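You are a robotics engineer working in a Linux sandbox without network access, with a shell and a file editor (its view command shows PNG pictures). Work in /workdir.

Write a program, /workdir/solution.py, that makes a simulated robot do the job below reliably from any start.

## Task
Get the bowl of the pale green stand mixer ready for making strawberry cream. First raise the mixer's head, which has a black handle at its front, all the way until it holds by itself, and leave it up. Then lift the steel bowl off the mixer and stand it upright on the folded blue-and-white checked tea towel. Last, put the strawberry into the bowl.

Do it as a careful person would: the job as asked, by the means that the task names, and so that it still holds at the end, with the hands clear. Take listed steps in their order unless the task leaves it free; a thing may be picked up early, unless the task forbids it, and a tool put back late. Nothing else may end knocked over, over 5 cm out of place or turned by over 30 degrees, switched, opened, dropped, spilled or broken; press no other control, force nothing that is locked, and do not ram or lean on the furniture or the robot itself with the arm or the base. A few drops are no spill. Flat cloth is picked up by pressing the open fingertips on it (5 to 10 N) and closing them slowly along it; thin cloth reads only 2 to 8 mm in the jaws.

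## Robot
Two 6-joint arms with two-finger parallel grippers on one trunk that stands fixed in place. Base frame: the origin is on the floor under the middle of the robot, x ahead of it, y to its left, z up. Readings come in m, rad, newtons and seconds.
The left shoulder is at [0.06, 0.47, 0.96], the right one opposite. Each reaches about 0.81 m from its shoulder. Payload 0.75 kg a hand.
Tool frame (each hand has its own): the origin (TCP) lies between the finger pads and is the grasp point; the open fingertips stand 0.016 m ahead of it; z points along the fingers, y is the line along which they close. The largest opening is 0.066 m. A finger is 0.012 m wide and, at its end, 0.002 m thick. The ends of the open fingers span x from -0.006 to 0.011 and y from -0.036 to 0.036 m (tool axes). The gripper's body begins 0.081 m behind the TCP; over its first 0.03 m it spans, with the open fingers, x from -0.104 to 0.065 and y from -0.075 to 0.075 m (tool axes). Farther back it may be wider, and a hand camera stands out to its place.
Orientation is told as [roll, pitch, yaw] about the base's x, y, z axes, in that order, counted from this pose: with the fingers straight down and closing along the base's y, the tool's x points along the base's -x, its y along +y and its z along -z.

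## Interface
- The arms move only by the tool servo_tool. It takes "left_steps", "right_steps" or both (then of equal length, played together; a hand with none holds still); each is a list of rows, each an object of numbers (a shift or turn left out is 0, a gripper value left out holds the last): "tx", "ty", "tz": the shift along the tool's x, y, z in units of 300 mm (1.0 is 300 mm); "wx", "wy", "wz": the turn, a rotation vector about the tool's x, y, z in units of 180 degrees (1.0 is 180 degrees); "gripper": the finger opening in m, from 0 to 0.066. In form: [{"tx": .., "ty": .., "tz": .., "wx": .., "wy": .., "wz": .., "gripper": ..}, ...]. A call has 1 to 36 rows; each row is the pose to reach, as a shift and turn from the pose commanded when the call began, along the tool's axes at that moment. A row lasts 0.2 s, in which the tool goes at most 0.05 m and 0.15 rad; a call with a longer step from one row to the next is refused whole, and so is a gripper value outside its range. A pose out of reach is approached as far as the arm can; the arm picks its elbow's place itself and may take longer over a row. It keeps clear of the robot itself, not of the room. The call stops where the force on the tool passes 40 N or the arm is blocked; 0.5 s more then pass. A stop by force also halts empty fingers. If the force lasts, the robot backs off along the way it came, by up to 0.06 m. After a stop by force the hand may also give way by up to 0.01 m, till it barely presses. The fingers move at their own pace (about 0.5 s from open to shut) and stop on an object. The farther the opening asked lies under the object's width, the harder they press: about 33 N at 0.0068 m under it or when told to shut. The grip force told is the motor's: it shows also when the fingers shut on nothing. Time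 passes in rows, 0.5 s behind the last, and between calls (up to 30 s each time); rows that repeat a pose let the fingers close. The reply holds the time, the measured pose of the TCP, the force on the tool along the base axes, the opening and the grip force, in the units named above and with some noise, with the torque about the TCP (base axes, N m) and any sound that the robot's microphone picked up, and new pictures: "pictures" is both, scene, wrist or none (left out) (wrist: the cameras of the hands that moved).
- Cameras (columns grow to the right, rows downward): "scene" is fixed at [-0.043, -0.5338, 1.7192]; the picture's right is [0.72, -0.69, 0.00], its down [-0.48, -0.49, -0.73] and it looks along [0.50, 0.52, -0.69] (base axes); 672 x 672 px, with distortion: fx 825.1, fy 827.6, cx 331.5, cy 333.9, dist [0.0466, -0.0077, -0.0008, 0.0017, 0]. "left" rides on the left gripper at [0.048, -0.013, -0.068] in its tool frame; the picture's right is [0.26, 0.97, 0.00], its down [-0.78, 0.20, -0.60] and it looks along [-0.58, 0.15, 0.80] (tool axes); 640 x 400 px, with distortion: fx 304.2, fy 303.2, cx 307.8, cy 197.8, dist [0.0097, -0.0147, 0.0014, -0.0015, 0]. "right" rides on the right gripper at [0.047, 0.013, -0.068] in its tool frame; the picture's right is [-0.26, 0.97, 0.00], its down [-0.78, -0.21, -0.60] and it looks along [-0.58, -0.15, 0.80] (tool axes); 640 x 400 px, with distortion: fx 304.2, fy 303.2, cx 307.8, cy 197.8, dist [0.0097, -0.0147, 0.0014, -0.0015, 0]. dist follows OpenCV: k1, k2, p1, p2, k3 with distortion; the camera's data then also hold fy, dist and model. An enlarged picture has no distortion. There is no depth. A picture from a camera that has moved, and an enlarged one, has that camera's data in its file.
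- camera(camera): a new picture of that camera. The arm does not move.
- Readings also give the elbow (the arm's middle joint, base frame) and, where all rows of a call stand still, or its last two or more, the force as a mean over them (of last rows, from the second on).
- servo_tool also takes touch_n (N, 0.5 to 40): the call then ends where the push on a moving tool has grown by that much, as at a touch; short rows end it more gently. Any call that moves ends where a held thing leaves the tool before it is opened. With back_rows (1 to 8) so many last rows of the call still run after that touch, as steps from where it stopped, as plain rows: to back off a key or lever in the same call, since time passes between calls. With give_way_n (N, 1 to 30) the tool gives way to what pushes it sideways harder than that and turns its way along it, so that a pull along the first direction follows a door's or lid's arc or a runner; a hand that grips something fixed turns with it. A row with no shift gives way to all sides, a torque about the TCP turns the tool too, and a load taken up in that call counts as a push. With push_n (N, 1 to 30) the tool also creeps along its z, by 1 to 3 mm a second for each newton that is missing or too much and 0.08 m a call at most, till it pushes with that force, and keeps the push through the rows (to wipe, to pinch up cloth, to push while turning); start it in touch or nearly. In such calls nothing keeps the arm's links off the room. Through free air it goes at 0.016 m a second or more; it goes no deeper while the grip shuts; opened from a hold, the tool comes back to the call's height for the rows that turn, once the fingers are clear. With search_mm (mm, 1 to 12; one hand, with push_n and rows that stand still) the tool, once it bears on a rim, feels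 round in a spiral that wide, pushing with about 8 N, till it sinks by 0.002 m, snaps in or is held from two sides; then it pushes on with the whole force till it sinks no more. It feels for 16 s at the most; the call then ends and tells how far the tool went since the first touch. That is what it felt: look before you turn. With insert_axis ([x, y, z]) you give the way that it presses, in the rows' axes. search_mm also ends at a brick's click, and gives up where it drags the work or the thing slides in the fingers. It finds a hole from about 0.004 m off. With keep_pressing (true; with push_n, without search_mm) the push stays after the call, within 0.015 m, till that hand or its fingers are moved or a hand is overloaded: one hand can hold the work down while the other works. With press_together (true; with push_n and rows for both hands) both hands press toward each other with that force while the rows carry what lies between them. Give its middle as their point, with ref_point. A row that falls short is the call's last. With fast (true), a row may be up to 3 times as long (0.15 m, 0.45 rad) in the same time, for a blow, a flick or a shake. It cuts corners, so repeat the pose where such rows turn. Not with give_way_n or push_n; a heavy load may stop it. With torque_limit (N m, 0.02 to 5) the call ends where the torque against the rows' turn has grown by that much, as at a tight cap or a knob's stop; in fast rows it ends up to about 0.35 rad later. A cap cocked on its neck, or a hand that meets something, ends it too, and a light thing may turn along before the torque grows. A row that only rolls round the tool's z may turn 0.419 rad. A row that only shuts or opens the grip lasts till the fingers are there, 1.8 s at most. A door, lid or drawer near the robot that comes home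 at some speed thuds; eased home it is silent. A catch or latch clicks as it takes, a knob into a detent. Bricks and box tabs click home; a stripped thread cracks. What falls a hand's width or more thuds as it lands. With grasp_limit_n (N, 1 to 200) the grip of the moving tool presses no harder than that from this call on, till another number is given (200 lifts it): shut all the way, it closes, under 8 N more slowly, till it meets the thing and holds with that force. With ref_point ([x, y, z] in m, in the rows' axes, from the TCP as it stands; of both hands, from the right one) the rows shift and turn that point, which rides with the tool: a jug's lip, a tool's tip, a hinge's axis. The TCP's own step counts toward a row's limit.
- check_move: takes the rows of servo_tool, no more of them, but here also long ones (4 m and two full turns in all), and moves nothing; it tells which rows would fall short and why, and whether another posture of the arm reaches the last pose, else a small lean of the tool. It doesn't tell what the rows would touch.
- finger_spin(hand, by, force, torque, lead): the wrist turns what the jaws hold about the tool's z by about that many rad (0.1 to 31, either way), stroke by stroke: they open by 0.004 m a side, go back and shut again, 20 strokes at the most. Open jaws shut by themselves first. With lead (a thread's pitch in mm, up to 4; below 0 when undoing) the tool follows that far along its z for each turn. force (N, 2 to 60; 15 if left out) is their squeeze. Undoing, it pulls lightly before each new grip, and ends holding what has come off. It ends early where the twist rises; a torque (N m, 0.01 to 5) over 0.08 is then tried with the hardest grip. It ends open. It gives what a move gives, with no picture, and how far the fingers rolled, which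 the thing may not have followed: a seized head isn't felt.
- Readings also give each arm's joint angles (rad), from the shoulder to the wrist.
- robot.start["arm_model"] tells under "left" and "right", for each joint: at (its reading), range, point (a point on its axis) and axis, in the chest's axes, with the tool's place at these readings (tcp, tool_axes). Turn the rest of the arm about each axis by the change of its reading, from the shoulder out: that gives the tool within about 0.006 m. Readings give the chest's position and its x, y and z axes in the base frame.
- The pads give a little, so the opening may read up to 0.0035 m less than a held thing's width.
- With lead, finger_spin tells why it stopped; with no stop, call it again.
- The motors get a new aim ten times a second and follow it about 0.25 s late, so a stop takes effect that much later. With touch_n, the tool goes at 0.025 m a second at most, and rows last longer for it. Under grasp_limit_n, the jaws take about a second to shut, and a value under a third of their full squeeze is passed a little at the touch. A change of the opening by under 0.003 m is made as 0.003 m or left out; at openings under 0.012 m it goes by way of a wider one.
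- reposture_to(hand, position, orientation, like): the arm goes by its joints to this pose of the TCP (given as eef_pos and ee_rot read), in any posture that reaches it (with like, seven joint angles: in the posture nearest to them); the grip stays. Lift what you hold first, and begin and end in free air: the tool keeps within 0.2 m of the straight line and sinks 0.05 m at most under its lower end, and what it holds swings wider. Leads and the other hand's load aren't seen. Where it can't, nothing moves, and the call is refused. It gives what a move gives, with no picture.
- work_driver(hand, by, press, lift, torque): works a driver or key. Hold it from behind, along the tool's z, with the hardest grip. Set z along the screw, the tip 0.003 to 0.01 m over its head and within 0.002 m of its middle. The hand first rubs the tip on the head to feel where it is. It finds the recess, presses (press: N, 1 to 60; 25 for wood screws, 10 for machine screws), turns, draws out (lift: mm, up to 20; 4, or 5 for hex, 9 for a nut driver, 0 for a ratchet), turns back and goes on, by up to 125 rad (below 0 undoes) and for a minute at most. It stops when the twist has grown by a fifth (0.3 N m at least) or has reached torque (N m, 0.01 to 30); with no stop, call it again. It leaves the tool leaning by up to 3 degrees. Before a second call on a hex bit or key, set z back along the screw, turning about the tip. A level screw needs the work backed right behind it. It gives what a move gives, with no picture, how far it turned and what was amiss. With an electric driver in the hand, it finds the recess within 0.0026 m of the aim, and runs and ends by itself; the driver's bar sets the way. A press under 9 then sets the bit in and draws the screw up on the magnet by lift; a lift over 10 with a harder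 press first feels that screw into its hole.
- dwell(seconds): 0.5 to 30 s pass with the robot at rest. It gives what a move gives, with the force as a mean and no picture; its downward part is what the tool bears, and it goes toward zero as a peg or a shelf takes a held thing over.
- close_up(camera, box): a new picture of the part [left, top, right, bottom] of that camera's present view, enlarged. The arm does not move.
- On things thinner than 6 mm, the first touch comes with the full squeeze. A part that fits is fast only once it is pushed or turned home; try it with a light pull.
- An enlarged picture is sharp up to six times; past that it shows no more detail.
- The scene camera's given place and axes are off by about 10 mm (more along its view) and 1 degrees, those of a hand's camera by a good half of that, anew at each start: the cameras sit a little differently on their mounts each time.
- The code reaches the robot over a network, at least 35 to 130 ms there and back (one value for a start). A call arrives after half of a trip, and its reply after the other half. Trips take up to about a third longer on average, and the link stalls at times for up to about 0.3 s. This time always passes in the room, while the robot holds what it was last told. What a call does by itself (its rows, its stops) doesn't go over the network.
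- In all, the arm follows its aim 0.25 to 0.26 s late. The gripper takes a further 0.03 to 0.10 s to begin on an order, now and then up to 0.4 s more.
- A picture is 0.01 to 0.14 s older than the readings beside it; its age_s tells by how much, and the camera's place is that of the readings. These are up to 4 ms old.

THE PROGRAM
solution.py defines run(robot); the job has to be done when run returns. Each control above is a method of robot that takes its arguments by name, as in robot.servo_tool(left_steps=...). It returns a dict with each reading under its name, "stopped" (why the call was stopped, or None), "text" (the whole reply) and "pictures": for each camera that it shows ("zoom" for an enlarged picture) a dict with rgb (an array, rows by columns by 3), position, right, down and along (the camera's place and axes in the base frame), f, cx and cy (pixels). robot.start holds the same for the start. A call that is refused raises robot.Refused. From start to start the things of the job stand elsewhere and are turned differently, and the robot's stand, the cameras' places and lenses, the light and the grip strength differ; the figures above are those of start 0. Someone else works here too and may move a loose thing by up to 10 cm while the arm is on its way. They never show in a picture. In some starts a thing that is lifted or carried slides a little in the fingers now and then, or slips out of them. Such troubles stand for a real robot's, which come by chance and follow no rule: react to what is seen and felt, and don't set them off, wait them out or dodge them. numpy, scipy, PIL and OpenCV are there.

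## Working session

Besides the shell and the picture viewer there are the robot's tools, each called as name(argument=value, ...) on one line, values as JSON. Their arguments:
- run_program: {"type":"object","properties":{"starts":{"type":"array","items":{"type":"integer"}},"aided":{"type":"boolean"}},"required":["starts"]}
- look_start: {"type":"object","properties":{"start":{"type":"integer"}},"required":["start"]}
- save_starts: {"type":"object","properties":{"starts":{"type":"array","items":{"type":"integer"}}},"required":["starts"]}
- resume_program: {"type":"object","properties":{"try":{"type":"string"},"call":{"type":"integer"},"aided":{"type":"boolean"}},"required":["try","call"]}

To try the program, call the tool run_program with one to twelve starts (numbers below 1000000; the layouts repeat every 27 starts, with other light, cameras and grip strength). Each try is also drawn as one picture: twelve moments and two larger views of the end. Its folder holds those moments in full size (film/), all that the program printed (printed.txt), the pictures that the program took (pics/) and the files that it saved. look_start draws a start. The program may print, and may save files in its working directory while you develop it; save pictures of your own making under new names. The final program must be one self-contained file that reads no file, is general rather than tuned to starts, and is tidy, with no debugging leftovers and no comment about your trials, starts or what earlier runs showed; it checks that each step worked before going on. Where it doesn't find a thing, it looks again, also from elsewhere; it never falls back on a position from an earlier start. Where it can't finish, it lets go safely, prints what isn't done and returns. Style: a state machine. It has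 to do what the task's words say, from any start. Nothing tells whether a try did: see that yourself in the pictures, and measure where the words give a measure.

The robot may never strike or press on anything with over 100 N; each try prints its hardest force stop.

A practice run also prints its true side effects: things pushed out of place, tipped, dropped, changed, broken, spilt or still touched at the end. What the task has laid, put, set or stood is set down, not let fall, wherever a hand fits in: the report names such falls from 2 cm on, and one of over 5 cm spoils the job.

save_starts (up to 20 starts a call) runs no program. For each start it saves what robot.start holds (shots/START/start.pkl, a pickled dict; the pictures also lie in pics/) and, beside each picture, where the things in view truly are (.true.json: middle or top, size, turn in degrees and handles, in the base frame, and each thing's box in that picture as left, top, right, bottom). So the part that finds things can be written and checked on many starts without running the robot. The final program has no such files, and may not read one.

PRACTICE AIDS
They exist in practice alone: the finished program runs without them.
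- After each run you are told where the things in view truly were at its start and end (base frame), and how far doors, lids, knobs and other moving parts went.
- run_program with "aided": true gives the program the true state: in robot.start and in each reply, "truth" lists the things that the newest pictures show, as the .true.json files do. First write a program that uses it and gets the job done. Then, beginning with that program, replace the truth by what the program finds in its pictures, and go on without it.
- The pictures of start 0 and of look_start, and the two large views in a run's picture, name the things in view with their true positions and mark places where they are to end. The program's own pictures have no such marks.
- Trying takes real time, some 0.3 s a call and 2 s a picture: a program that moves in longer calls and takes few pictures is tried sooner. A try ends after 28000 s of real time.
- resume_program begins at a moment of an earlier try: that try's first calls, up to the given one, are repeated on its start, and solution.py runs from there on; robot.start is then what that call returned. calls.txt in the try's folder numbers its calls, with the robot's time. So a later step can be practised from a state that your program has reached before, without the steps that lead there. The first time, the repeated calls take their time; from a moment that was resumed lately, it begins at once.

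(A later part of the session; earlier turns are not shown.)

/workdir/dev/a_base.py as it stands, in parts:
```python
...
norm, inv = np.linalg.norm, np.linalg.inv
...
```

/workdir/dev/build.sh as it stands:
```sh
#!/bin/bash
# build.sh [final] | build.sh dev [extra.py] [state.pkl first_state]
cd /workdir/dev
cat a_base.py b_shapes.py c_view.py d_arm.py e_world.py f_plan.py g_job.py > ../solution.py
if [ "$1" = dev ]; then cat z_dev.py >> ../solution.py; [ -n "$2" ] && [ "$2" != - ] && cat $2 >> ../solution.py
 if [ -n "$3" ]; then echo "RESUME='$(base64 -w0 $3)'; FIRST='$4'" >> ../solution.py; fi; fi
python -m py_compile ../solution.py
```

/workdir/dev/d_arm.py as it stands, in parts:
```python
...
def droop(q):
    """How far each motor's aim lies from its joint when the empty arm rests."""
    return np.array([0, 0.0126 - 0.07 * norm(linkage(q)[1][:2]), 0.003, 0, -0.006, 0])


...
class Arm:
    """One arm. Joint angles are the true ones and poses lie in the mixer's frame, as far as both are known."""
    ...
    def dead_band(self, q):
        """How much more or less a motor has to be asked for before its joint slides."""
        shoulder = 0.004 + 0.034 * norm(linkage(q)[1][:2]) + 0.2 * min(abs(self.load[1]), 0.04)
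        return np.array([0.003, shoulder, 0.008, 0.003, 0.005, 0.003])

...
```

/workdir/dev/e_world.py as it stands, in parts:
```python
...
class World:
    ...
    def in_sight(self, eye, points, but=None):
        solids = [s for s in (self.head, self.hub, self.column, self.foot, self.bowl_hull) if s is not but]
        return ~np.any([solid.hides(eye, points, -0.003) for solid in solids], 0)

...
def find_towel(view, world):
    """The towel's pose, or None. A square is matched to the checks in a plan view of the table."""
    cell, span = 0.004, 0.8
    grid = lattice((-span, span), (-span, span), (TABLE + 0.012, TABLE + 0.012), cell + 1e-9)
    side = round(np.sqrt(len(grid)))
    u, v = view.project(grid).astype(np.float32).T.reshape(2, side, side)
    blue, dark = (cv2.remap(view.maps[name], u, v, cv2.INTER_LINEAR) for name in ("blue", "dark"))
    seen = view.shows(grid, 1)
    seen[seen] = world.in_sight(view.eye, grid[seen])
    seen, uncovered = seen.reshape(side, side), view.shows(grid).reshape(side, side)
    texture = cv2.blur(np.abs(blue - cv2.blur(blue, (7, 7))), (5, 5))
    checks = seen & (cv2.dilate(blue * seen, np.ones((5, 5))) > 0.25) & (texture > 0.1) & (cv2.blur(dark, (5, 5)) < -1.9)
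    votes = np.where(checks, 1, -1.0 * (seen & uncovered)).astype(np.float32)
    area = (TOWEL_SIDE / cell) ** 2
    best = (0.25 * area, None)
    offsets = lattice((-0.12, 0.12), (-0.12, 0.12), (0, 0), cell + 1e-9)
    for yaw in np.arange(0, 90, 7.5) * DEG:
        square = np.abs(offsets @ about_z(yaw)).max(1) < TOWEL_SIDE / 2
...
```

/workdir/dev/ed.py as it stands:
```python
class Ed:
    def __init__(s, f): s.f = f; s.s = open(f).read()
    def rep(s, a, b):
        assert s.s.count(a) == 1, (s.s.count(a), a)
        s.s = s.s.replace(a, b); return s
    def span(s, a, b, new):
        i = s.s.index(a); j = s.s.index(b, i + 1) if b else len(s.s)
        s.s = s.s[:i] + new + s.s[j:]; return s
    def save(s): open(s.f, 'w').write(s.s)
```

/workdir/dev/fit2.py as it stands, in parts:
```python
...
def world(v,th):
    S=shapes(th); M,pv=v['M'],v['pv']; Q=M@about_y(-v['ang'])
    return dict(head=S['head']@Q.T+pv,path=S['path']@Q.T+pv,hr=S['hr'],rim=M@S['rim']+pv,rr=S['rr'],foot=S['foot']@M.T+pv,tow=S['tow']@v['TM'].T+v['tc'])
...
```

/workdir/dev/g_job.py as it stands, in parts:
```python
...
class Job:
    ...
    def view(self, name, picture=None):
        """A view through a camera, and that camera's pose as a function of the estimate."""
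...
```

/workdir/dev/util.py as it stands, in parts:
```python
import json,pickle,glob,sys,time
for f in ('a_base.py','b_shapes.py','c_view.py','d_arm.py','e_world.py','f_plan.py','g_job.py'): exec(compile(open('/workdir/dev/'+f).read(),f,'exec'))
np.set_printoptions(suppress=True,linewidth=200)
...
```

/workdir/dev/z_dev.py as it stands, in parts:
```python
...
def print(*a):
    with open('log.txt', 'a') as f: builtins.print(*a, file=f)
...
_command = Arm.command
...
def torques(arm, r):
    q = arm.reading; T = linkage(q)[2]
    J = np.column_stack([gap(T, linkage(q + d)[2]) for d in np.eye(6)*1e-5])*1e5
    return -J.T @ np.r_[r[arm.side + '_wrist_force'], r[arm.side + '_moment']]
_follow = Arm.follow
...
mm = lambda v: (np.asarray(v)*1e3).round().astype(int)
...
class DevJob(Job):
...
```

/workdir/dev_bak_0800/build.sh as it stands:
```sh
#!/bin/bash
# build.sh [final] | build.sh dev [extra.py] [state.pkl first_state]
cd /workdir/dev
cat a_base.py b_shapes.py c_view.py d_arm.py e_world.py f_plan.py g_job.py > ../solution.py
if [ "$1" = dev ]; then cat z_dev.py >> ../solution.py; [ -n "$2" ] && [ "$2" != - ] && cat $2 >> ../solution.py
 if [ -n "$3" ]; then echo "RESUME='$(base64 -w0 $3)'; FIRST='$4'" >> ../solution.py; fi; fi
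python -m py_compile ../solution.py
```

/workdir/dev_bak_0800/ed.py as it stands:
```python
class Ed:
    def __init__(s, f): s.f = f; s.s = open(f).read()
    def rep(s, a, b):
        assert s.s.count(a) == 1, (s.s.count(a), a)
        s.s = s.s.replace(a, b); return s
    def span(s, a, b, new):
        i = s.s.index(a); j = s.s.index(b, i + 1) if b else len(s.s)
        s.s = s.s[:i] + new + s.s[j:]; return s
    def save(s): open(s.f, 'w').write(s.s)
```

View /workdir/runs/048_start71/film.png

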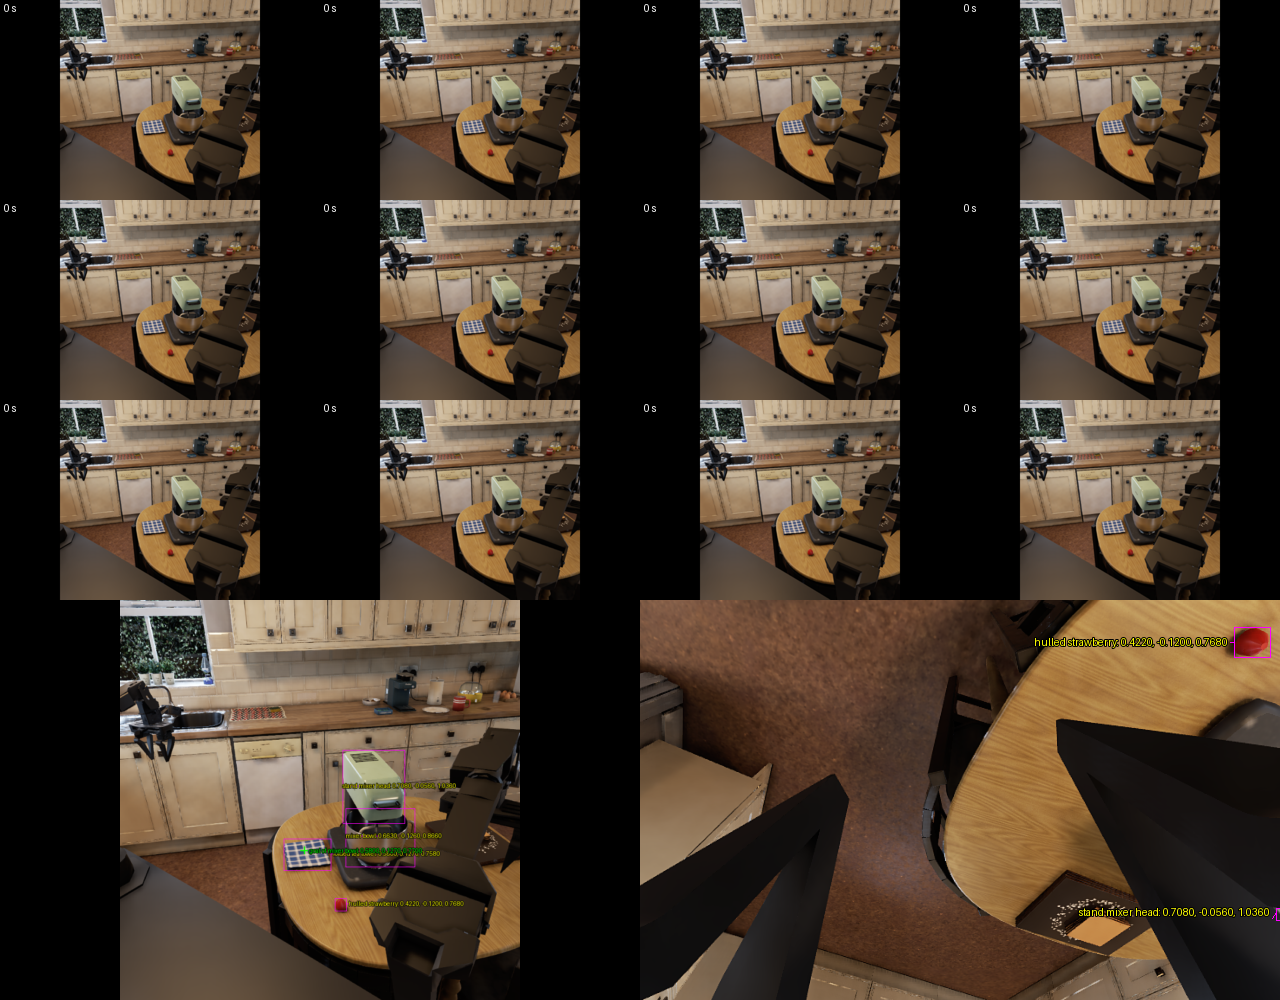

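save_starts(starts=[71,81])

```text
shots/71: start.pkl, pics/000_scene.true.json, pics/000_right.true.json, pics/000_left.true.json
shots/81: start.pkl, pics/000_scene.true.json, pics/000_right.true.json, pics/000_left.true.json
```

```bash
free -m; cat /sys/fs/cgroup/memory.max /sys/fs/cgroup/memory.peak /sys/fs/cgroup/memory.events 2>/dev/null; nproc
```

```text
               total        used        free      shared  buff/cache   available
Mem:            3984         323        3711          13         149        3661
Swap:              0           0           0
2
```

```bash
cd /workdir/dev; python - <<'EOF'
from ed import Ed
Ed('e_world.py').rep("    seen[seen] = world.in_sight(view.eye, grid[seen])\n","    seen[seen] = np.concatenate([world.in_sight(view.eye, part) for part in np.array_split(grid[seen], 50)])\n").save()
EOF
python t17.py; cd ..; sed -n '/== grasp_bowl call 42/,/== grasp_bowl call 75/p' runs/048_start68/log.txt | cut -c1-230
```

```text
71 grasp_handle peak MB 340 rss 466 5.6 86 50
81 grasp_handle peak MB 340 rss 483 4.6 86 50
== grasp_bowl call 42 cpu 8 head 49.7 bowl [ 206   -1 -116] tilt 0 yaw 0 foot 0.79 towel [  86 -220 -224] strawberry [ 266 -168 -214]
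* rim_grip right 300 50 -1 0 [ 107 -216  -66] 15
   #43 t=134 r rows=28 F=[13.4, 3.9, -0.6] w=0.0659 g=0.1 p [323 -57  17] q [ 0.41  0.36  1.55 -2.25 -0.74 -1.42]
  look#44 right True rim:20/24 foot:9/16 shift [-1.7  1.8  0.9] [ 0.3  0.3 -0.3] |z| 0.6 mixer err [-2.  7. -7. 14.]
   #45 t=136 r rows=6 F=[-13.3, -8.4, 1.1] w=0.0659 g=0.1 p [286 -70 -22] q [ 0.47  0.5   1.47 -2.21 -0.65 -1.45]
   #46 t=137 r rows=3 F=[9.8, 4.1, -5.7] w=0.0659 g=0.1 p [285 -72 -16] q [ 0.47  0.49  1.47 -2.21 -0.65 -1.44]
   #47 t=138 r rows=3 F=[-11.6, -5.3, 1.7] w=0.0659 g=0.0 p [286 -73 -19] q [ 0.47  0.49  1.47 -2.21 -0.66 -1.44]
   #48 t=140 r rows=3 F=[-10.9, -5.0, 0.4] w=0.0359 g=0.0 p [286 -73 -21] q [ 0.47  0.49  1.47 -2.22 -0.66 -1.44]
   #49 t=142 r rows=7 F=[-15.5, -11.2, 1.4] w=0.0359 g=0.0 p [239 -96 -64] q [ 0.54  0.68  1.29 -2.24 -0.6  -1.38]
   #50 t=143 r rows=3 F=[-7.2, -5.3, 3.9] w=0.008 g=32.9 p [237 -95 -65] q [ 0.54  0.68  1.29 -2.23 -0.6  -1.38]
== carry_bowl call 50 cpu 12 head 49.7 bowl [ 208   -4 -115] tilt 1 yaw 0 foot 0.788 towel [  86 -220 -224] strawberry [ 266 -168 -214]
   #51 t=147 r rows=28 F=[-5.4, -2.9, -1.1] w=0.0084 g=33.3 ['stopped in row 19: FORCE'] p [237 -94 -66] q [ 0.56  0.67  1.31 -2.29 -0.54 -1.38]
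   #52 t=150 r rows=23 F=[-7.1, -5.9, -2.2] w=0.0084 g=33.0 ['stopped in row 9: FORCE'] p [238 -95 -63] q [ 0.56  0.67  1.31 -2.27 -0.55 -1.39]
   #53 t=152 r rows=23 F=[-2.4, 0.0, -1.1] w=0.0084 g=32.7 ['stopped in row 8: FORCE'] p [237 -96 -62] q [ 0.56  0.66  1.31 -2.27 -0.55 -1.39]
   #54 t=156 r rows=23 F=[-6.2, -3.8, -1.5] w=0.0086 g=32.9 ['stopped in row 18: FORCE'] p [238 -91 -59] q [ 0.56  0.65  1.33 -2.27 -0.51 -1.43]
   #55 t=158 r rows=17 F=[-5.7, -2.3, -1.3] w=0.0086 g=32.9 ['stopped in row 7: FORCE'] p [237 -92 -53] q [ 0.56  0.64  1.33 -2.26 -0.51 -1.44]
   #56 t=160 r rows=12 F=[-5.9, -3.4, -1.5] w=0.0084 g=32.7 ['stopped in row 7: FORCE'] p [238 -92 -52] q [ 0.56  0.64  1.33 -2.27 -0.51 -1.43]
   #57 t=162 r rows=12 F=[-9.3, -5.2, -1.7] w=0.0084 g=33.0 ['stopped in row 7: FORCE'] p [238 -94 -51] q [ 0.56  0.64  1.33 -2.28 -0.51 -1.42]
   #58 t=163 r rows=12 F=[-5.5, -2.6, -0.3] w=0.0078 g=33.3 ['stopped in row 6: FORCE'] p [238 -94 -50] q [ 0.56  0.63  1.34 -2.26 -0.51 -1.43]
Trouble: the right arm was stopped.
== recover call 58 cpu 12 head 49.7 bowl [ 201  -11 -113] tilt 9 yaw 2 foot 0.77 towel [  86 -220 -224] strawberry [ 266 -168 -214]
== stand_bowl call 58 cpu 12 head 49.7 bowl [ 201  -11 -113] tilt 9 yaw 2 foot 0.77 towel [  86 -220 -224] strawberry [ 266 -168 -214]
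   #59 t=164 r rows=1 F=[6.0, 2.9, 0.5] w=0.0078 g=32.9 p [238 -95 -50] q [ 0.56  0.63  1.34 -2.23 -0.5  -1.45]
   #60 t=165 r rows=1 F=[4.0, 2.9, -1.5] w=0.0078 g=32.9 p [237 -94 -49] q [ 0.56  0.63  1.34 -2.23 -0.5  -1.46]
   #61 t=165 r rows=1 F=[6.1, 4.2, -0.9] w=0.0078 g=33.3 p [236 -94 -50] q [ 0.56  0.63  1.35 -2.2  -0.49 -1.48]
   #62 t=166 r rows=1 F=[7.8, 4.2, -0.8] w=0.0078 g=33.3 p [236 -94 -50] q [ 0.56  0.63  1.35 -2.19 -0.48 -1.5 ]
   #63 t=167 r rows=1 F=[7.1, 3.4, -0.8] w=0.0078 g=33.0 p [237 -94 -50] q [ 0.56  0.63  1.35 -2.19 -0.48 -1.5 ]
   #64 t=168 r rows=1 F=[6.4, 3.6, 1.5] w=0.0076 g=32.8 p [236 -94 -51] q [ 0.56  0.63  1.36 -2.17 -0.47 -1.51]
   #65 t=168 r rows=1 F=[4.0, 2.6, 2.9] w=0.0073 g=33.2 p [237 -95 -52] q [ 0.56  0.63  1.37 -2.15 -0.47 -1.54]
   #66 t=169 r rows=1 F=[2.2, -0.4, 4.3] w=0.0073 g=33.1 p [237 -95 -52] q [ 0.56  0.63  1.37 -2.14 -0.47 -1.55]
   #67 t=170 r rows=1 F=[0.6, 1.3, 6.1] w=0.0073 g=33.0 p [236 -96 -53] q [ 0.56  0.63  1.37 -2.13 -0.46 -1.55]
   #68 t=171 r rows=1 F=[0.5, 0.9, 6.3] w=0.0071 g=33.6 p [236 -96 -53] q [ 0.56  0.63  1.37 -2.13 -0.46 -1.55]
* let go head 49.7 bowl [ 196  -11 -112] tilt 11 yaw 2 foot 0.769 towel [  86 -220 -224] strawberry [ 266 -168 -214]
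   #69 t=172 r rows=2 F=[3.6, 2.9, -5.7] w=0.0071 g=33.1 p [236 -95 -53] q [ 0.56  0.63  1.38 -2.1  -0.46 -1.57]
   #70 t=173 r rows=3 F=[14.9, 8.5, -4.3] w=0.0361 g=0.0 p [235 -94 -51] q [ 0.56  0.63  1.38 -2.08 -0.45 -1.61]
   #71 t=176 r rows=14 F=[15.7, 8.2, -4.3] w=0.0361 g=0.1 p [324 -60  26] q [ 0.43  0.29  1.69 -2.03 -0.55 -1.72]
   #72 t=178 r rows=3 F=[13.1, 7.1, -4.1] w=0.0659 g=0.1 p [325 -60  25] q [ 0.43  0.29  1.69 -2.03 -0.56 -1.72]
== check_head call 72 cpu 12 head 49.7 bowl [ 182  -17 -116] tilt 0 yaw 2 foot 0.79 towel [  86 -220 -224] strawberry [ 266 -168 -214]
  look#73 scene False rim:8/70 foot:28/32 shift [ 0.  -0.1 -0.1] [-0. -0. -0.] |z| 0.1 mixer err [-2.  7. -7. 14.]
* find_head 49.3
== check_bowl call 73 cpu 12 head 49.7 bowl [ 182  -17 -116] tilt 0 yaw 2 foot 0.79 towel [  86 -220 -224] strawberry [ 266 -168 -214]
  look#74 scene True head:158/167 handle:40/40 foot:29/32 shift [-0.7 -1.  -0.2] [ 0. -0. -0.] |z| 0.4 mixer err [-2.  7. -7. 14.]
* find_towel (array([  82, -220]), 88)
  look#75 scene True head:159/167 handle:40/40 foot:29/32 shift [-0.8 -0.6 -0.3] [ 0. -0. -0.] |z| 0.3 mixer err [-2.  6. -7. 15.]
* fit_bowl mid [ 184  -19 -118] foot [ 185  -19 -193] tilt 0.5
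* find_towel (array([  82, -220]), 88)
== grasp_bowl call 75 cpu 13 head 49.7 bowl [ 182  -17 -116] tilt 0 yaw 2 foot 0.79 towel [  86 -220 -224] strawberry [ 266 -168 -214]
```

```bash
cd /workdir; sed -n '/== grasp_bowl call 35/,/== grasp_berry/p' runs/048_start83/log.txt | cut -c1-200 | grep -v '^   #\(6[0-9]\|7[0-3]\|9[5-9]\|10[0-9]\) '
```

```text
== grasp_bowl call 35 cpu 8 head 49.5 bowl [ 205    0 -116] tilt 0 yaw 0 foot 0.79 towel [  85 -221 -224] strawberry [ 273 -214 -214]
* rim_grip right 255 50 -1 0 [  84 -221  -66] 30
   #36 t=82 r rows=36 F=[0.2, 0.3, 4.0] w=0.0661 g=0.0 p [ 220 -193  121] q [ 1.02  0.16  1.65  1.89 -0.6   0.58]
   #37 t=84 r rows=9 F=[0.5, 3.4, 4.9] w=0.0661 g=0.1 p [ 250 -118   12] q [ 0.82  0.2   1.8   2.29 -0.47  0.95]
  look#38 right True rim:16/23 foot:18/23 shift [ 1.   1.4 -0.3] [ 0.2 -0.3 -0.1] |z| 0.5 mixer err [ 4.  4. -4.  7.]
   #39 t=86 r rows=5 F=[-12.1, -9.1, 1.3] w=0.0661 g=0.1 p [ 212 -105  -18] q [ 0.79  0.35  1.68  2.23 -0.42  1.  ]
   #40 t=87 r rows=3 F=[-8.3, -6.4, 2.6] w=0.036 g=0.1 p [ 211 -104  -17] q [ 0.79  0.35  1.68  2.22 -0.42  1.01]
   #41 t=89 r rows=7 F=[-11.7, -8.8, 2.4] w=0.036 g=0.0 p [163 -89 -63] q [ 0.75  0.56  1.49  2.23 -0.38  0.98]
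   #42 t=90 r rows=3 F=[-10.1, -8.8, 3.4] w=0.0078 g=33.0 p [163 -87 -62] q [ 0.75  0.56  1.49  2.23 -0.38  0.99]
== carry_bowl call 42 cpu 19 head 49.5 bowl [ 205   -2 -116] tilt 1 yaw -1 foot 0.79 towel [  85 -221 -224] strawberry [ 273 -214 -214]
   #43 t=93 r rows=9 F=[4.5, 0.3, -14.9] w=0.0081 g=33.5 p [164 -86 -38] q [ 0.79  0.55  1.44  2.16 -0.53  0.95]
* moved head 49.5 bowl [ 197   -3 -101] tilt 7 yaw 1 foot 0.792 towel [  85 -221 -224] strawberry [ 273 -214 -214] nominal [206.  -1. -19.] load [ -0. -19.  -4. -17.   4. -32.]
   #44 t=98 r rows=25 F=[3.9, 3.4, -14.9] w=0.0081 g=33.0 p [ 168 -181  -35] q [ 0.93  0.5   1.53  2.13 -0.45  0.91]
   #45 t=102 r rows=13 F=[11.3, 20.3, -10.2] w=0.0081 g=33.2 p [ 178 -273  -37] q [ 1.07  0.49  1.55  2.14 -0.39  0.86]
   #46 t=110 r rows=36 F=[0.6, -0.2, -16.4] w=0.0075 g=32.6 p [ 148 -288  -31] q [ 1.07  0.58  1.37  2.36 -0.44  0.62]
   #47 t=117 r rows=36 F=[1.0, -0.4, -15.5] w=0.0075 g=32.6 p [ 119 -304  -23] q [ 1.07  0.67  1.17  2.55 -0.5   0.4 ]
   #48 t=120 r rows=12 F=[1.7, 2.9, -15.6] w=0.0075 g=32.9 p [ 115 -306  -36] q [ 1.07  0.71  1.16  2.52 -0.48  0.42]
   #49 t=128 r rows=34 F=[1.7, 3.7, 0.2] w=0.0075 g=33.2 p [  91 -317  -35] q [ 1.07  0.8   0.99  2.61 -0.5   0.31]
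* moved head 49.5 bowl [  74 -222  -95] tilt 6 yaw 34 foot 0.8 towel [  85 -221 -224] strawberry [ 273 -214 -214] nominal [  84. -222.  -15.] load [ -1. -21.  -9.   1.  -1. -44.]
== aim_bowl call 49 cpu 19 head 49.5 bowl [  74 -222  -95] tilt 6 yaw 34 foot 0.8 towel [  85 -221 -224] strawberry [ 273 -214 -214]
  look#50 scene True head:109/137 handle:37/40 foot:25/31 shift [-0.7 -0.2 -0. ] [-0. -0. -0.] |z| 0.2 mixer err [ 4.  4. -4.  7.]
* fit_bowl mid [  74 -223  -92] foot [  68 -226 -167] tilt 5.3
* find_towel (array([  84, -221]), 0)
   #51 t=133 r rows=36 F=[1.3, 0.2, -0.6] w=0.0072 g=32.9 ['stopped in row 23: FORCE'] p [ 109 -313  -81] q [ 1.04  0.8   1.08  2.85 -0.48  0.01]
   #52 t=135 r rows=25 F=[-0.4, -1.7, -0.4] w=0.007 g=33.6 ['stopped in row 8: FORCE'] p [ 111 -316  -80] q [ 1.04  0.8   1.07  2.9  -0.5  -0.06]
   #53 t=138 r rows=26 F=[1.7, 2.7, -1.0] w=0.0067 g=33.2 ['stopped in row 10: FORCE'] p [ 107 -319  -74] q [ 1.04  0.8   1.06  2.93 -0.48 -0.08]
   #54 t=140 r rows=27 F=[1.6, 2.9, -1.7] w=0.0067 g=33.0 ['stopped in row 9: FORCE'] p [ 103 -321  -68] q [ 1.04  0.8   1.05  2.94 -0.47 -0.1 ]
   #55 t=142 r rows=27 F=[0.0, 0.8, -1.3] w=0.0067 g=32.5 ['stopped in row 9: FORCE'] p [ 100 -322  -61] q [ 1.04  0.8   1.04  2.94 -0.46 -0.1 ]
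   #56 t=144 r rows=27 F=[-0.5, 0.5, -1.6] w=0.0067 g=33.1 ['stopped in row 8: FORCE'] p [  98 -323  -58] q [ 1.04  0.8   1.03  2.94 -0.45 -0.1 ]
   #57 t=147 r rows=28 F=[-0.4, -1.3, -1.7] w=0.0067 g=32.7 ['stopped in row 10: FORCE'] p [  96 -324  -54] q [ 1.04  0.8   1.03  2.94 -0.45 -0.1 ]
   #58 t=149 r rows=28 F=[-2.5, -3.0, -2.2] w=0.0067 g=33.6 ['stopped in row 9: FORCE'] p [  94 -325  -49] q [ 1.04  0.8   1.02  2.94 -0.44 -0.09]
Trouble: the right arm was stopped.
== recover call 58 cpu 20 head 49.5 bowl [  59 -234 -112] tilt 5 yaw 46 foot 0.785 towel [  85 -221 -224] strawberry [ 273 -214 -214]
== stand_bowl call 58 cpu 20 head 49.5 bowl [  59 -234 -112] tilt 5 yaw 46 foot 0.785 towel [  85 -221 -224] strawberry [ 273 -214 -214]
   #59 t=150 r rows=1 F=[5.3, 8.5, -0.9] w=0.0067 g=33.7 p [  93 -325  -49] q [ 1.04  0.8   1.02  2.94 -0.43 -0.09]
* let go head 49.5 bowl [  54 -236 -135] tilt 6 yaw 46 foot 0.756 towel [  85 -221 -224] strawberry [ 273 -214 -214]
   #74 t=165 r rows=15 F=[7.1, 14.9, -3.8] w=0.036 g=0.0 p [ 181 -304    9] q [ 1.03  0.4   1.56  2.91 -0.22 -0.1 ]
   #75 t=166 r rows=3 F=[9.5, 17.0, -2.0] w=0.0658 g=0.0 p [ 181 -303    9] q [ 1.03  0.39  1.57  2.86 -0.22 -0.05]
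== check_head call 75 cpu 20 head 49.5 bowl [  43 -238 -140] tilt 0 yaw 49 foot 0.767 towel [  85 -221 -224] strawberry [ 273 -214 -214]
  look#76 scene False rim:13/90 foot:28/35 shift [ 0.7 -0.1  0.1] [-0. -0.  0.] |z| 0.2 mixer err [ 4.  4. -4.  7.]
* find_head 49.8
== check_bowl call 76 cpu 21 head 49.5 bowl [  43 -238 -140] tilt 0 yaw 49 foot 0.767 towel [  85 -221 -224] strawberry [ 273 -214 -214]
  look#77 scene True head:111/137 handle:37/40 foot:28/35 shift [-0.4 -0.   0. ] [-0. -0. -0.] |z| 0.1 mixer err [ 4.  4. -4.  7.]
* fit_bowl mid [  44 -237 -141] foot [  45 -237 -216] tilt 0.7
* find_towel None
== grasp_bowl call 77 cpu 21 head 49.5 bowl [  43 -238 -140] tilt 0 yaw 49 foot 0.767 towel [  85 -221 -224] strawberry [ 273 -214 -214]
* rim_grip left 210 0 1 0 [  84 -221  -66] 43
   #78 t=175 r rows=32 F=[10.8, 2.2, 8.5] w=0.0658 g=0.1 p [607  21 177] q [-0.01 -0.31  1.57 -0.05  1.85 -0.02]
   #79 t=183 l rows=36 F=[-0.8, 0.6, -9.9] w=0.0661 g=0.0 p [  17 -288  264] q [-0.53  0.18  1.   -0.24  1.03 -1.82]
   #80 t=191 l rows=36 F=[-3.3, 3.5, -2.3] w=0.0661 g=0.0 p [  69 -224  273] q [-0.64  0.3   0.92 -0.3   0.8  -2.19]
   #81 t=199 l rows=36 F=[10.1, -8.1, 11.4] w=0.0661 g=0.0 p [ 128 -190  304] q [-0.74  0.4   0.79 -0.34  0.64 -2.54]
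   #82 t=200 l rows=3 F=[4.6, -2.3, 9.1] w=0.0661 g=0.0 p [ 130 -184  295] q [-0.75  0.41  0.8  -0.35  0.61 -2.55]
  look#83 left True head:68/110 handle:27/32 foot:18/32 rim:26/27 shift [-9.2  1.7 -5.8] [-1.3 -0.3 -0. ] |z| 1.1 mixer err [ 2.  5. -4. 12.]
   #84 t=208 l rows=36 F=[-12.3, 10.6, -10.5] w=0.0661 g=0.0 p [  87 -242  174] q [-0.71  0.39  0.89 -0.09  1.14 -2.59]
   #85 t=212 l rows=19 F=[1.0, -0.5, 5.0] w=0.0661 g=0.0 p [  67 -280  143] q [-0.71  0.38  0.93  0.02  1.34 -2.61]
  look#86 left True head:0/0 handle:0/0 foot:4/8 rim:75/79 shift [ 2.7 -0.5 -1.7] [-0.  -0.8 -0.8] |z| 1.0 mixer err [ 3.  4. -4.  9.]
* rim_grip left 210 0 1 0 [  84 -221  -66] 43
   #87 t=219 l rows=28 F=[2.5, -2.1, 4.6] w=0.0661 g=0.0 p [  13 -336   20] q [-0.55  0.42  1.2  -0.09  1.39 -1.03]
  look#88 left True rim:26/26 foot:0/0 shift [ 0.4 -0.1 -0.3] [-0.1 -0.  -0. ] |z| 0.3 mixer err [ 3.  4. -4.  9.]
   #89 t=221 l rows=5 F=[3.9, -2.0, 7.3] w=0.0661 g=0.0 p [  13 -332  -28] q [-0.56  0.45  1.31 -0.09  1.24 -1.02]
   #90 t=222 l rows=3 F=[3.4, -0.5, 6.5] w=0.036 g=0.1 p [  13 -333  -29] q [-0.56  0.45  1.31 -0.08  1.24 -1.03]
   #91 t=224 l rows=7 F=[4.0, -2.1, 6.5] w=0.036 g=0.1 p [  14 -329  -98] q [-0.56  0.54  1.41 -0.1   1.06 -1.02]
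   #92 t=226 l rows=3 F=[6.4, -3.8, 3.1] w=0.0038 g=32.5 p [  14 -331 -107] q [-0.56  0.55  1.42 -0.09  1.06 -1.01]
== carry_bowl call 92 cpu 23 head 49.5 bowl [  50 -233 -135] tilt 7 yaw 47 foot 0.755 towel [  86 -220 -224] strawberry [ 273 -214 -214]
   #93 t=228 l rows=7 F=[-3.2, 3.2, -15.3] w=0.0043 g=32.9 p [  15 -331  -68] q [-0.57  0.52  1.33 -0.06  1.2  -1.04]
* moved head 49.5 bowl [  45 -233 -122] tilt 2 yaw 51 foot 0.781 towel [  86 -220 -224] strawberry [ 273 -214 -214] nominal [  45. -238.  -33.] load [  0.  -4. -16.   1.   7. -11.]
   #94 t=231 l rows=17 F=[3.1, -1.6, 1.0] w=0.0043 g=32.8 p [  54 -316  -77] q [-0.66  0.58  1.25 -0.03  1.25 -1.15]
* moved head 49.5 bowl [  82 -220 -134] tilt 0 yaw 52 foot 0.772 towel [  86 -220 -224] strawberry [ 273 -214 -214] nominal [  83. -221.  -46.] load [ -0. -14.  -8.  -3.  -1.  -6.]
== aim_bowl call 94 cpu 23 head 49.5 bowl [  82 -220 -134] tilt 0 yaw 52 foot 0.772 towel [  86 -220 -224] strawberry [ 273 -214 -214]
  look#95 scene True head:108/136 handle:38/40 foot:28/32 shift [-0.3 -0.   0. ] [-0. -0. -0.] |z| 0.1 mixer err [ 3.  4. -4.  9.]
* fit_bowl mid [  81 -225 -127] foot [  80 -230 -201] tilt 3.7
* find_towel None
* moved head 49.5 bowl [  84 -216 -130] tilt 3 yaw 52 foot 0.77 towel [  86 -220 -224] strawberry [ 273 -214 -214] nominal [  84. -221.  -47.] load [ -3. -17. -15.   3.   5. -10.]
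== stand_bowl call 96 cpu 24 head 49.5 bowl [  84 -216 -130] tilt 3 yaw 52 foot 0.77 towel [  86 -220 -224] strawberry [ 273 -214 -214]
* let go head 49.6 bowl [  84 -212 -134] tilt 8 yaw 51 foot 0.753 towel [  85 -219 -223] strawberry [ 273 -214 -214]
== check_head call 109 cpu 24 head 49.6 bowl [  84 -205 -140] tilt 0 yaw 51 foot 0.767 towel [  85 -219 -224] strawberry [ 273 -214 -214]
  look#110 scene False rim:4/30 foot:22/27 shift [ 0.4 -0.6 -0.1] [-0.1 -0.  -0. ] |z| 0.6 mixer err [ 3.  4. -4.  9.]
* find_head 49.3
== check_bowl call 110 cpu 25 head 49.6 bowl [  84 -205 -140] tilt 0 yaw 51 foot 0.767 towel [  85 -219 -224] strawberry [ 273 -214 -214]
  look#111 scene True head:108/136 handle:33/40 foot:24/27 shift [-0.3 -0.3  0.1] [-0.   0.  -0.1] |z| 0.4 mixer err [ 4.  4. -4. 10.]
* fit_bowl None
* fit_bowl None
* fit_bowl None
* find_fallen_bowl None
   #112 t=256 l rows=13 F=[12.3, -1.5, 8.8] w=0.0658 g=0.1 p [ -57 -661  177] q [ 0.02 -0.33  1.6  -0.04  1.92  0.03]
  look#113 scene True head:105/136 handle:35/40 foot:28/33 shift [-0.4 -0.1  0.2] [-0.   0.  -0.1] |z| 0.3 mixer err [ 4.  4. -4. 11.]
* fit_bowl mid [  85 -206 -140] foot [  86 -205 -215] tilt 0.5
* find_towel None
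== check_berry call 113 cpu 27 head 49.6 bowl [  84 -205 -140] tilt 0 yaw 51 foot 0.767 towel [  85 -219 -224] strawberry [ 273 -214 -214]
  look#114 scene True head:106/136 handle:36/40 foot:28/33 rim:82/90 shift [-0.1  0.2  0. ] [-0.  0. -0.] |z| 0.2 mixer err [ 4.  4. -4. 11.]
* find_berry [ 272 -218 -215]
== grasp_berry call 114 cpu 27 head 49.6 bowl [  84 -205 -140] tilt 0 yaw 51 foot 0.767 towel [  85 -219 -224] strawberry [ 273 -214 -214]
```

```bash
cd /workdir/dev; cat > x15.py <<'EOF'
# row by row with torques
_cmd = Arm.command
def follow1(self, aims, pace, floor=None):
    def cmd(rows, **o):
        r = _command(self, rows, **o)
        print('   F', norm(self.force).round(), self.force.round(), 'tau', torques(self, r).round(1), 'lead', mm(self.aim - self.reading), 'q', mm(self.reading[1:5]), r['stopped'] or ''); return r
    self.command = cmd
    print('  sag', mm(self.sag), 'load', mm(self.load), 'band', mm(self.dead_band(self.reading)), 'droop', mm(droop(self.reading)))
    return _follow(self, aims, pace, -9)
Arm.follow = follow1
_mb = DevJob.move_bowl
def mb(s, way, tolerance):
    _mb(s, way, tolerance); raise SystemError
DevJob.move_bowl = mb
EOF
ls ../runs/048_start68/state_050*; ./build.sh dev x15.py ../runs/048_start68/state_050_carry_bowl.pkl carry_bowl
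```

```text
../runs/048_start68/state_050_carry_bowl.pkl
```

resume_program(try="048_start68", call=50, aided=true)

```text
start 68: the program crashed; ended at 194 s after 63 calls; force stops 8, the hardest at 40 N; side effects: mixer bowl is still touched; mixer bowl does not stay where it was left; picture: runs/050_start68/film.png
truly, at the start (base frame, m): stand mixer head middle [0.708, -0.056, 1.036], turned to -0.0 degrees (shut 0.0, open 50.0); mixer bowl middle [0.663, -0.126, 0.866], turned -45.0 degrees; folded tea towel middle [0.58, 0.127, 0.758], turned -45.0 degrees; hulled strawberry middle [0.489, -0.037, 0.768], turned 125.0 degrees
truly, at the end (base frame, m): stand mixer head middle [0.767, 0.004, 1.111], turned to 49.7 degrees (shut 0.0, open 50.0); mixer bowl middle [0.657, -0.111, 0.876], turned -45.0 degrees; folded tea towel middle [0.58, 0.127, 0.758], turned -45.0 degrees; hulled strawberry middle [0.489, -0.037, 0.768], turned 125.0 degrees; stand mixer beater middle [0.648, -0.116, 1.073], turned to 0.1 degrees (shut 0.0, open 180.0); stand mixer middle [0.7, -0.064, 0.862], turned -45.0 degrees; dining table middle [0.776, -0.143, 0.375], turned -42.0 degrees; stand mixer cord middle [0.895, 0.033, 0.757]
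truly, parts that move: stand mixer head turns from 0 (shut) to 50 (open) degrees: -0 at the start, -0 to 49.7 on the way, 49.7 at the end; stand mixer beater turns from 0 (shut) to 180 (open) degrees: 0 at the start, 0 to 0.1 on the way, 0.1 at the end
Traceback (most recent call last):
  File "solution.py", line 2107, in run
    job.dump('end')
    ~~~~~~~~^^^^^^^
  File "solution.py", line 2085, in dump
    pickle.dump(D, open(f'state_{s.robot.n:03d}_{name}.pkl', 'wb'))
    ~~~~~~~~~~~^^^^^^^^^^^^^^^^^^^^^^^^^^^^^^^^^^^^^^^^^^^^^^^^^^^^
AttributeError: Can't get local object 'follow1.<locals>.cmd'
```

```bash
cd /workdir; cut -c1-170 runs/050_start68/log.txt | head -60
```

```text
== carry_bowl call 50 cpu 1 head 49.7 bowl [ 208   -4 -115] tilt 1 yaw 0 foot 0.788 towel [  86 -220 -224] strawberry [ 266 -168 -214]
  sag [ -3   1   2  24  11 -19] load [  0 -20  -8   1   6 -22] band [ 3 25  8  3  5  3] droop [  0 -23   3   0  -6   0]
   F 5.0 [ 2.  1. -4.] tau [ 0.5 -2.5 -1.1  0.3 -0.2  0. ] lead [  2 -29  -3  10   7 -24] q [  672  1286 -2246  -597] 
   F 9.0 [ 2.  1. -9.] tau [ 0.3 -5.7 -3.2  0.7  0.2  0. ] lead [  2 -47  -7  10   7 -29] q [  672  1286 -2248  -597] 
   F 15.0 [  7.   4. -13.] tau [ 0.9 -8.1 -3.5  0.6 -0.4  0. ] lead [  2 -66  -7  11  10 -38] q [  672  1283 -2251  -599] 
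   F 24.0 [ 13.   9. -18.] tau [  0.9 -11.   -3.6   0.4  -1.2   0. ] lead [  3 -84 -11   9  10 -34] q [  670  1283 -2258  -599] 
   F 35.0 [ 24.  14. -22.] tau [  2.9 -12.9  -2.4   0.9  -2.8   0. ] lead [   1 -102  -11    8    9  -25] q [  670  1281 -2283  -597] 
   F 35.0 [ 24.  13. -21.] tau [  3.1 -12.   -1.7   0.8  -2.9   0. ] lead [   1 -102  -11   11    9  -31] q [  670  1281 -2286  -597] 
   F 31.0 [ 23.  13. -16.] tau [ 2.8 -9.4 -0.3  0.5 -2.9  0. ] lead [  1 -85  -4  17  13 -39] q [  668  1281 -2288  -595] 
   F 29.0 [ 22.  14. -13.] tau [ 2.  -7.1  1.2  0.2 -3.   0. ] lead [  2 -62  -6  12  10 -33] q [  663  1292 -2276  -585] 
   F 22.0 [19. 10. -4.] tau [ 2.3 -1.8  3.4 -0.3 -2.9  0. ] lead [  2 -41  -4   7  11 -29] q [  661  1299 -2265  -578] 
   F 20.0 [17. 10. -2.] tau [ 1.6 -0.7  3.8 -0.4 -2.6  0. ] lead [  0 -36   1   4  12 -31] q [  660  1316 -2236  -545] 
   F 17.0 [15.  8. -1.] tau [ 2.1  0.1  3.9 -0.4 -2.5  0. ] lead [ -1 -36   4  10  13 -37] q [  660  1318 -2236  -539] 
   F 16.0 [13.  7. -5.] tau [ 1.6 -2.7  1.5 -0.1 -1.8  0. ] lead [  0 -46   0   6  10 -34] q [  660  1319 -2236  -536] 
   F 19.0 [ 12.   7. -12.] tau [ 1.5 -6.8 -1.3  0.4 -1.3  0. ] lead [ -2 -63  -6   8   8 -28] q [  658  1319 -2246  -534] 
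   F 20.0 [  8.   6. -18.] tau [ -0.1 -10.8  -4.8   0.4  -0.1   0. ] lead [  1 -80 -11  12  10 -31] q [  656  1319 -2258  -536] 
   F 29.0 [ 17.   9. -22.] tau [  2.  -12.9  -4.1   1.   -1.4   0. ] lead [  2 -96 -15   3  12 -24] q [  654  1318 -2260  -538] 
   F 40.0 [ 26.  15. -26.] tau [  2.6 -15.3  -3.3   1.   -2.5   0. ] lead [   1 -118  -15   -4    9  -15] q [  654  1316 -2288  -536] 
   F 9.0 [-8. -4. -0.] tau [-1.3 -0.6 -2.3  0.2  1.4  0. ] lead [0 0 0 0 0 0] q [  653  1316 -2293  -539] stopped in row 1 (right hand): the force on the tool passed its 
  sag [ -3   1   2  24  11 -19] load [  0 -20  -8   1   6 -22] band [ 3 25  8  3  5  3] droop [  0 -23   3   0  -6   0]
   F 5.0 [ 2.  1. -5.] tau [ 0.3 -3.  -1.4  0.3 -0.1  0. ] lead [  2 -20  -1  -5   2  -6] q [  653  1314 -2286  -541] 
   F 16.0 [ 11.   6. -11.] tau [ 1.6 -6.2 -1.3  0.5 -1.2  0. ] lead [  0 -40  -4   5   3 -14] q [  653  1314 -2293  -541] 
   F 24.0 [ 16.  11. -14.] tau [ 1.1 -8.2 -1.1  0.4 -1.7  0. ] lead [  0 -58  -8  -5   1 -12] q [  651  1314 -2281  -539] 
   F 22.0 [ 11.   8. -17.] tau [  0.4 -10.1  -3.5   0.7  -0.7   0. ] lead [  2 -78   1   8  12 -22] q [  651  1302 -2292  -550] 
   F 37.0 [ 24.  15. -23.] tau [  2.1 -13.7  -2.6   0.8  -2.4   0. ] lead [  2 -97   0  -2   7 -13] q [  649  1300 -2293  -550] 
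   F 37.0 [ 25.  15. -23.] tau [  2.6 -13.6  -2.5   0.9  -2.6   0. ] lead [  2 -97   0   0   7 -17] q [  649  1300 -2295  -550] 
   F 39.0 [ 30.  18. -19.] tau [  3.  -10.9   0.4   0.4  -3.6   0. ] lead [  2 -88   4   2  11 -19] q [  649  1300 -2293  -550] 
   F 19.0 [-17.  -9.  -3.] tau [-2.2 -2.6 -5.8  0.7  3.   0. ] lead [0 0 0 0 0 0] q [  646  1309 -2288  -548] stopped in row 1 (right hand): the force on the tool passed 
  sag [ -3   1   2  24  11 -19] load [  0 -20  -8   1   6 -22] band [ 3 25  8  3  5  3] droop [  0 -23   3   0  -6   0]
   F 8.0 [-3. -2. -8.] tau [-0.1 -5.  -4.   0.7  1.   0. ] lead [ -2 -24  -1  13   3 -24] q [  646  1306 -2300  -550] 
   F 12.0 [ -3.  -2. -11.] tau [-0.3 -7.2 -5.5  0.9  1.3  0. ] lead [ -1 -43   0  11   4 -29] q [  646  1302 -2297  -550] 
   F 15.0 [  4.   2. -14.] tau [ 0.7 -9.  -5.   1.   0.3  0. ] lead [ -1 -60   4  13   7 -29] q [  644  1295 -2299  -552] 
   F 28.0 [ 20.  11. -15.] tau [ 2.5 -9.1 -0.9  0.5 -2.3  0. ] lead [ -1 -73   3   8  -1 -25] q [  639  1293 -2293  -543] 
   F 32.0 [ 20.  13. -22.] tau [  1.7 -13.2  -3.4   0.9  -1.7   0. ] lead [ -3 -95   0   1   1 -10] q [  639  1293 -2304  -546] 
   F 31.0 [ 19.  11. -22.] tau [  2.5 -13.5  -4.    1.1  -1.6   0. ] lead [ -3 -93   1   6   1 -17] q [  637  1292 -2309  -546] 
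   F 10.0 [-8. -4. -2.] tau [-1.3 -1.3 -2.9  0.3  1.5  0. ] lead [0 0 0 0 0 0] q [  637  1292 -2304  -552] stopped in row 1 (right hand): the force on the tool passed its
  sag [ -3   1   2  24  11 -19] load [  0 -20  -8   1   6 -22] band [ 3 25  8  3  5  3] droop [  0 -23   3   0  -6   0]
   F 6.0 [-0.  0. -6.] tau [-0.3 -3.6 -2.3  0.4  0.5  0. ] lead [ -2 -20  -4   7  -3 -14] q [  637  1293 -2309  -548] 
   F 12.0 [ -3.  -1. -11.] tau [-0.7 -7.4 -5.5  0.9  1.4  0. ] lead [ -2 -40  -6   6  -1 -18] q [  637  1292 -2307  -548] 
   F 20.0 [ 12.   8. -14.] tau [ 0.8 -8.7 -2.6  0.6 -0.9  0. ] lead [ -1 -58 -10   1   0 -19] q [  635  1292 -2300  -548] 
   F 30.0 [ 20.  14. -16.] tau [  1.1 -10.1  -1.2   0.4  -2.1   0. ] lead [ -1 -78 -13 -13  -1  -5] q [  635  1292 -2285  -546] 
   F 33.0 [ 19.  11. -25.] tau [  2.2 -15.7  -5.4   1.3  -1.3   0. ] lead [   0 -101  -16   -9   -2   -2] q [  635  1292 -2320  -546] 
   F 34.0 [ 20.  11. -25.] tau [  2.3 -15.4  -5.1   1.2  -1.4   0. ] lead [   0 -100  -14   -8   -2   -2] q [  634  1290 -2321  -546] 
   F 38.0 [ 28.  17. -19.] tau [  3.  -11.4  -0.4   0.5  -3.2   0. ] lead [  0 -90 -10 -12   2  -6] q [  634  1290 -2314  -546] 
   F 8.0 [-8. -3. -1.] tau [-1.6 -1.1 -2.5  0.2  1.4  0. ] lead [0 0 0 0 0 0] q [  634  1290 -2314  -553] stopped in row 1 (right hand): the force on the tool passed its 
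  sag [ -3   1   2  24  11 -19] load [  0 -20  -8   1   6 -22] band [ 3 25  8  3  5  3] droop [  0 -23   3   0  -6   0]
   F 7.0 [ 5.  2. -5.] tau [ 0.8 -3.  -0.8  0.2 -0.5  0. ] lead [  0 -20  -3   1   1  -6] q [  634  1290 -2313  -553] 
   F 15.0 [11.  7. -8.] tau [ 0.9 -4.6 -0.2  0.2 -1.2  0. ] lead [  0 -40  -6  -1   2 -10] q [  634  1290 -2309  -552] 
   F 24.0 [ 17.  11. -14.] tau [ 1.7 -8.2 -1.   0.1 -1.9  0. ] lead [  0 -59 -10  -2  -1  -5] q [  634  1290 -2306  -548] 
   F 27.0 [ 17.  10. -18.] tau [  1.8 -11.2  -3.    0.8  -1.5   0. ] lead [  0 -77 -13  -7   1  -3] q [  632  1290 -2299  -548] 
   F 36.0 [ 22.  12. -26.] tau [  2.6 -15.8  -4.9   1.2  -1.7   0. ] lead [ -1 -99 -14   7   0 -14] q [  632  1288 -2342  -548] 
   F 36.0 [ 21.  13. -26.] tau [  2.  -16.5  -5.5   1.3  -1.4   0. ] lead [ -1 -99 -12   9   0 -16] q [  632  1286 -2344  -548] 
   F 2.0 [-1. -0. -1.] tau [-0.2 -0.8 -0.8  0.1  0.3  0. ] lead [0 0 0 0 0 0] q [  630  1286 -2330  -548] stopped in row 1 (right hand): the force on the tool passed its 
  sag [ -3   1   2  24  11 -19] load [  0 -20  -8   1   6 -22] band [ 3 25  8  3  5  3] droop [  0 -23   3   0  -6   0]
   F 12.0 [ 9.  6. -5.] tau [ 0.7 -3.3  0.1  0.1 -1.   0. ] lead [  0 -24  -4   6   3  -8] q [  630  1286 -2335  -550] 
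   F 13.0 [  4.   4. -12.] tau [-0.1 -7.4 -3.6  0.6  0.2  0. ] lead [  0 -44  -7   4   4 -10] q [  630  1286 -2332  -550] 
   F 20.0 [  9.   6. -17.] tau [  1.1 -10.5  -4.5   0.9  -0.3   0. ] lead [  0 -64 -10  10   7 -12] q [  630  1286 -2337  -552] 
   F 36.0 [ 26.  17. -18.] tau [  2.1 -11.1  -0.6   0.5  -2.9   0. ] lead [  0 -81 -14  -8   4   0] q [  628  1286 -2318  -548] 
   F 37.0 [ 24.  13. -24.] tau [  2.8 -15.2  -4.1   1.1  -2.    0. ] lead [  1 -96 -16   2   0  -9] q [  628  1286 -2347  -546] 
   F 36.0 [ 23.  15. -24.] tau [  1.8 -14.8  -3.8   1.   -1.8   0. ] lead [  1 -96 -16   8   0 -10] q [  628  1286 -2353  -546] 
```

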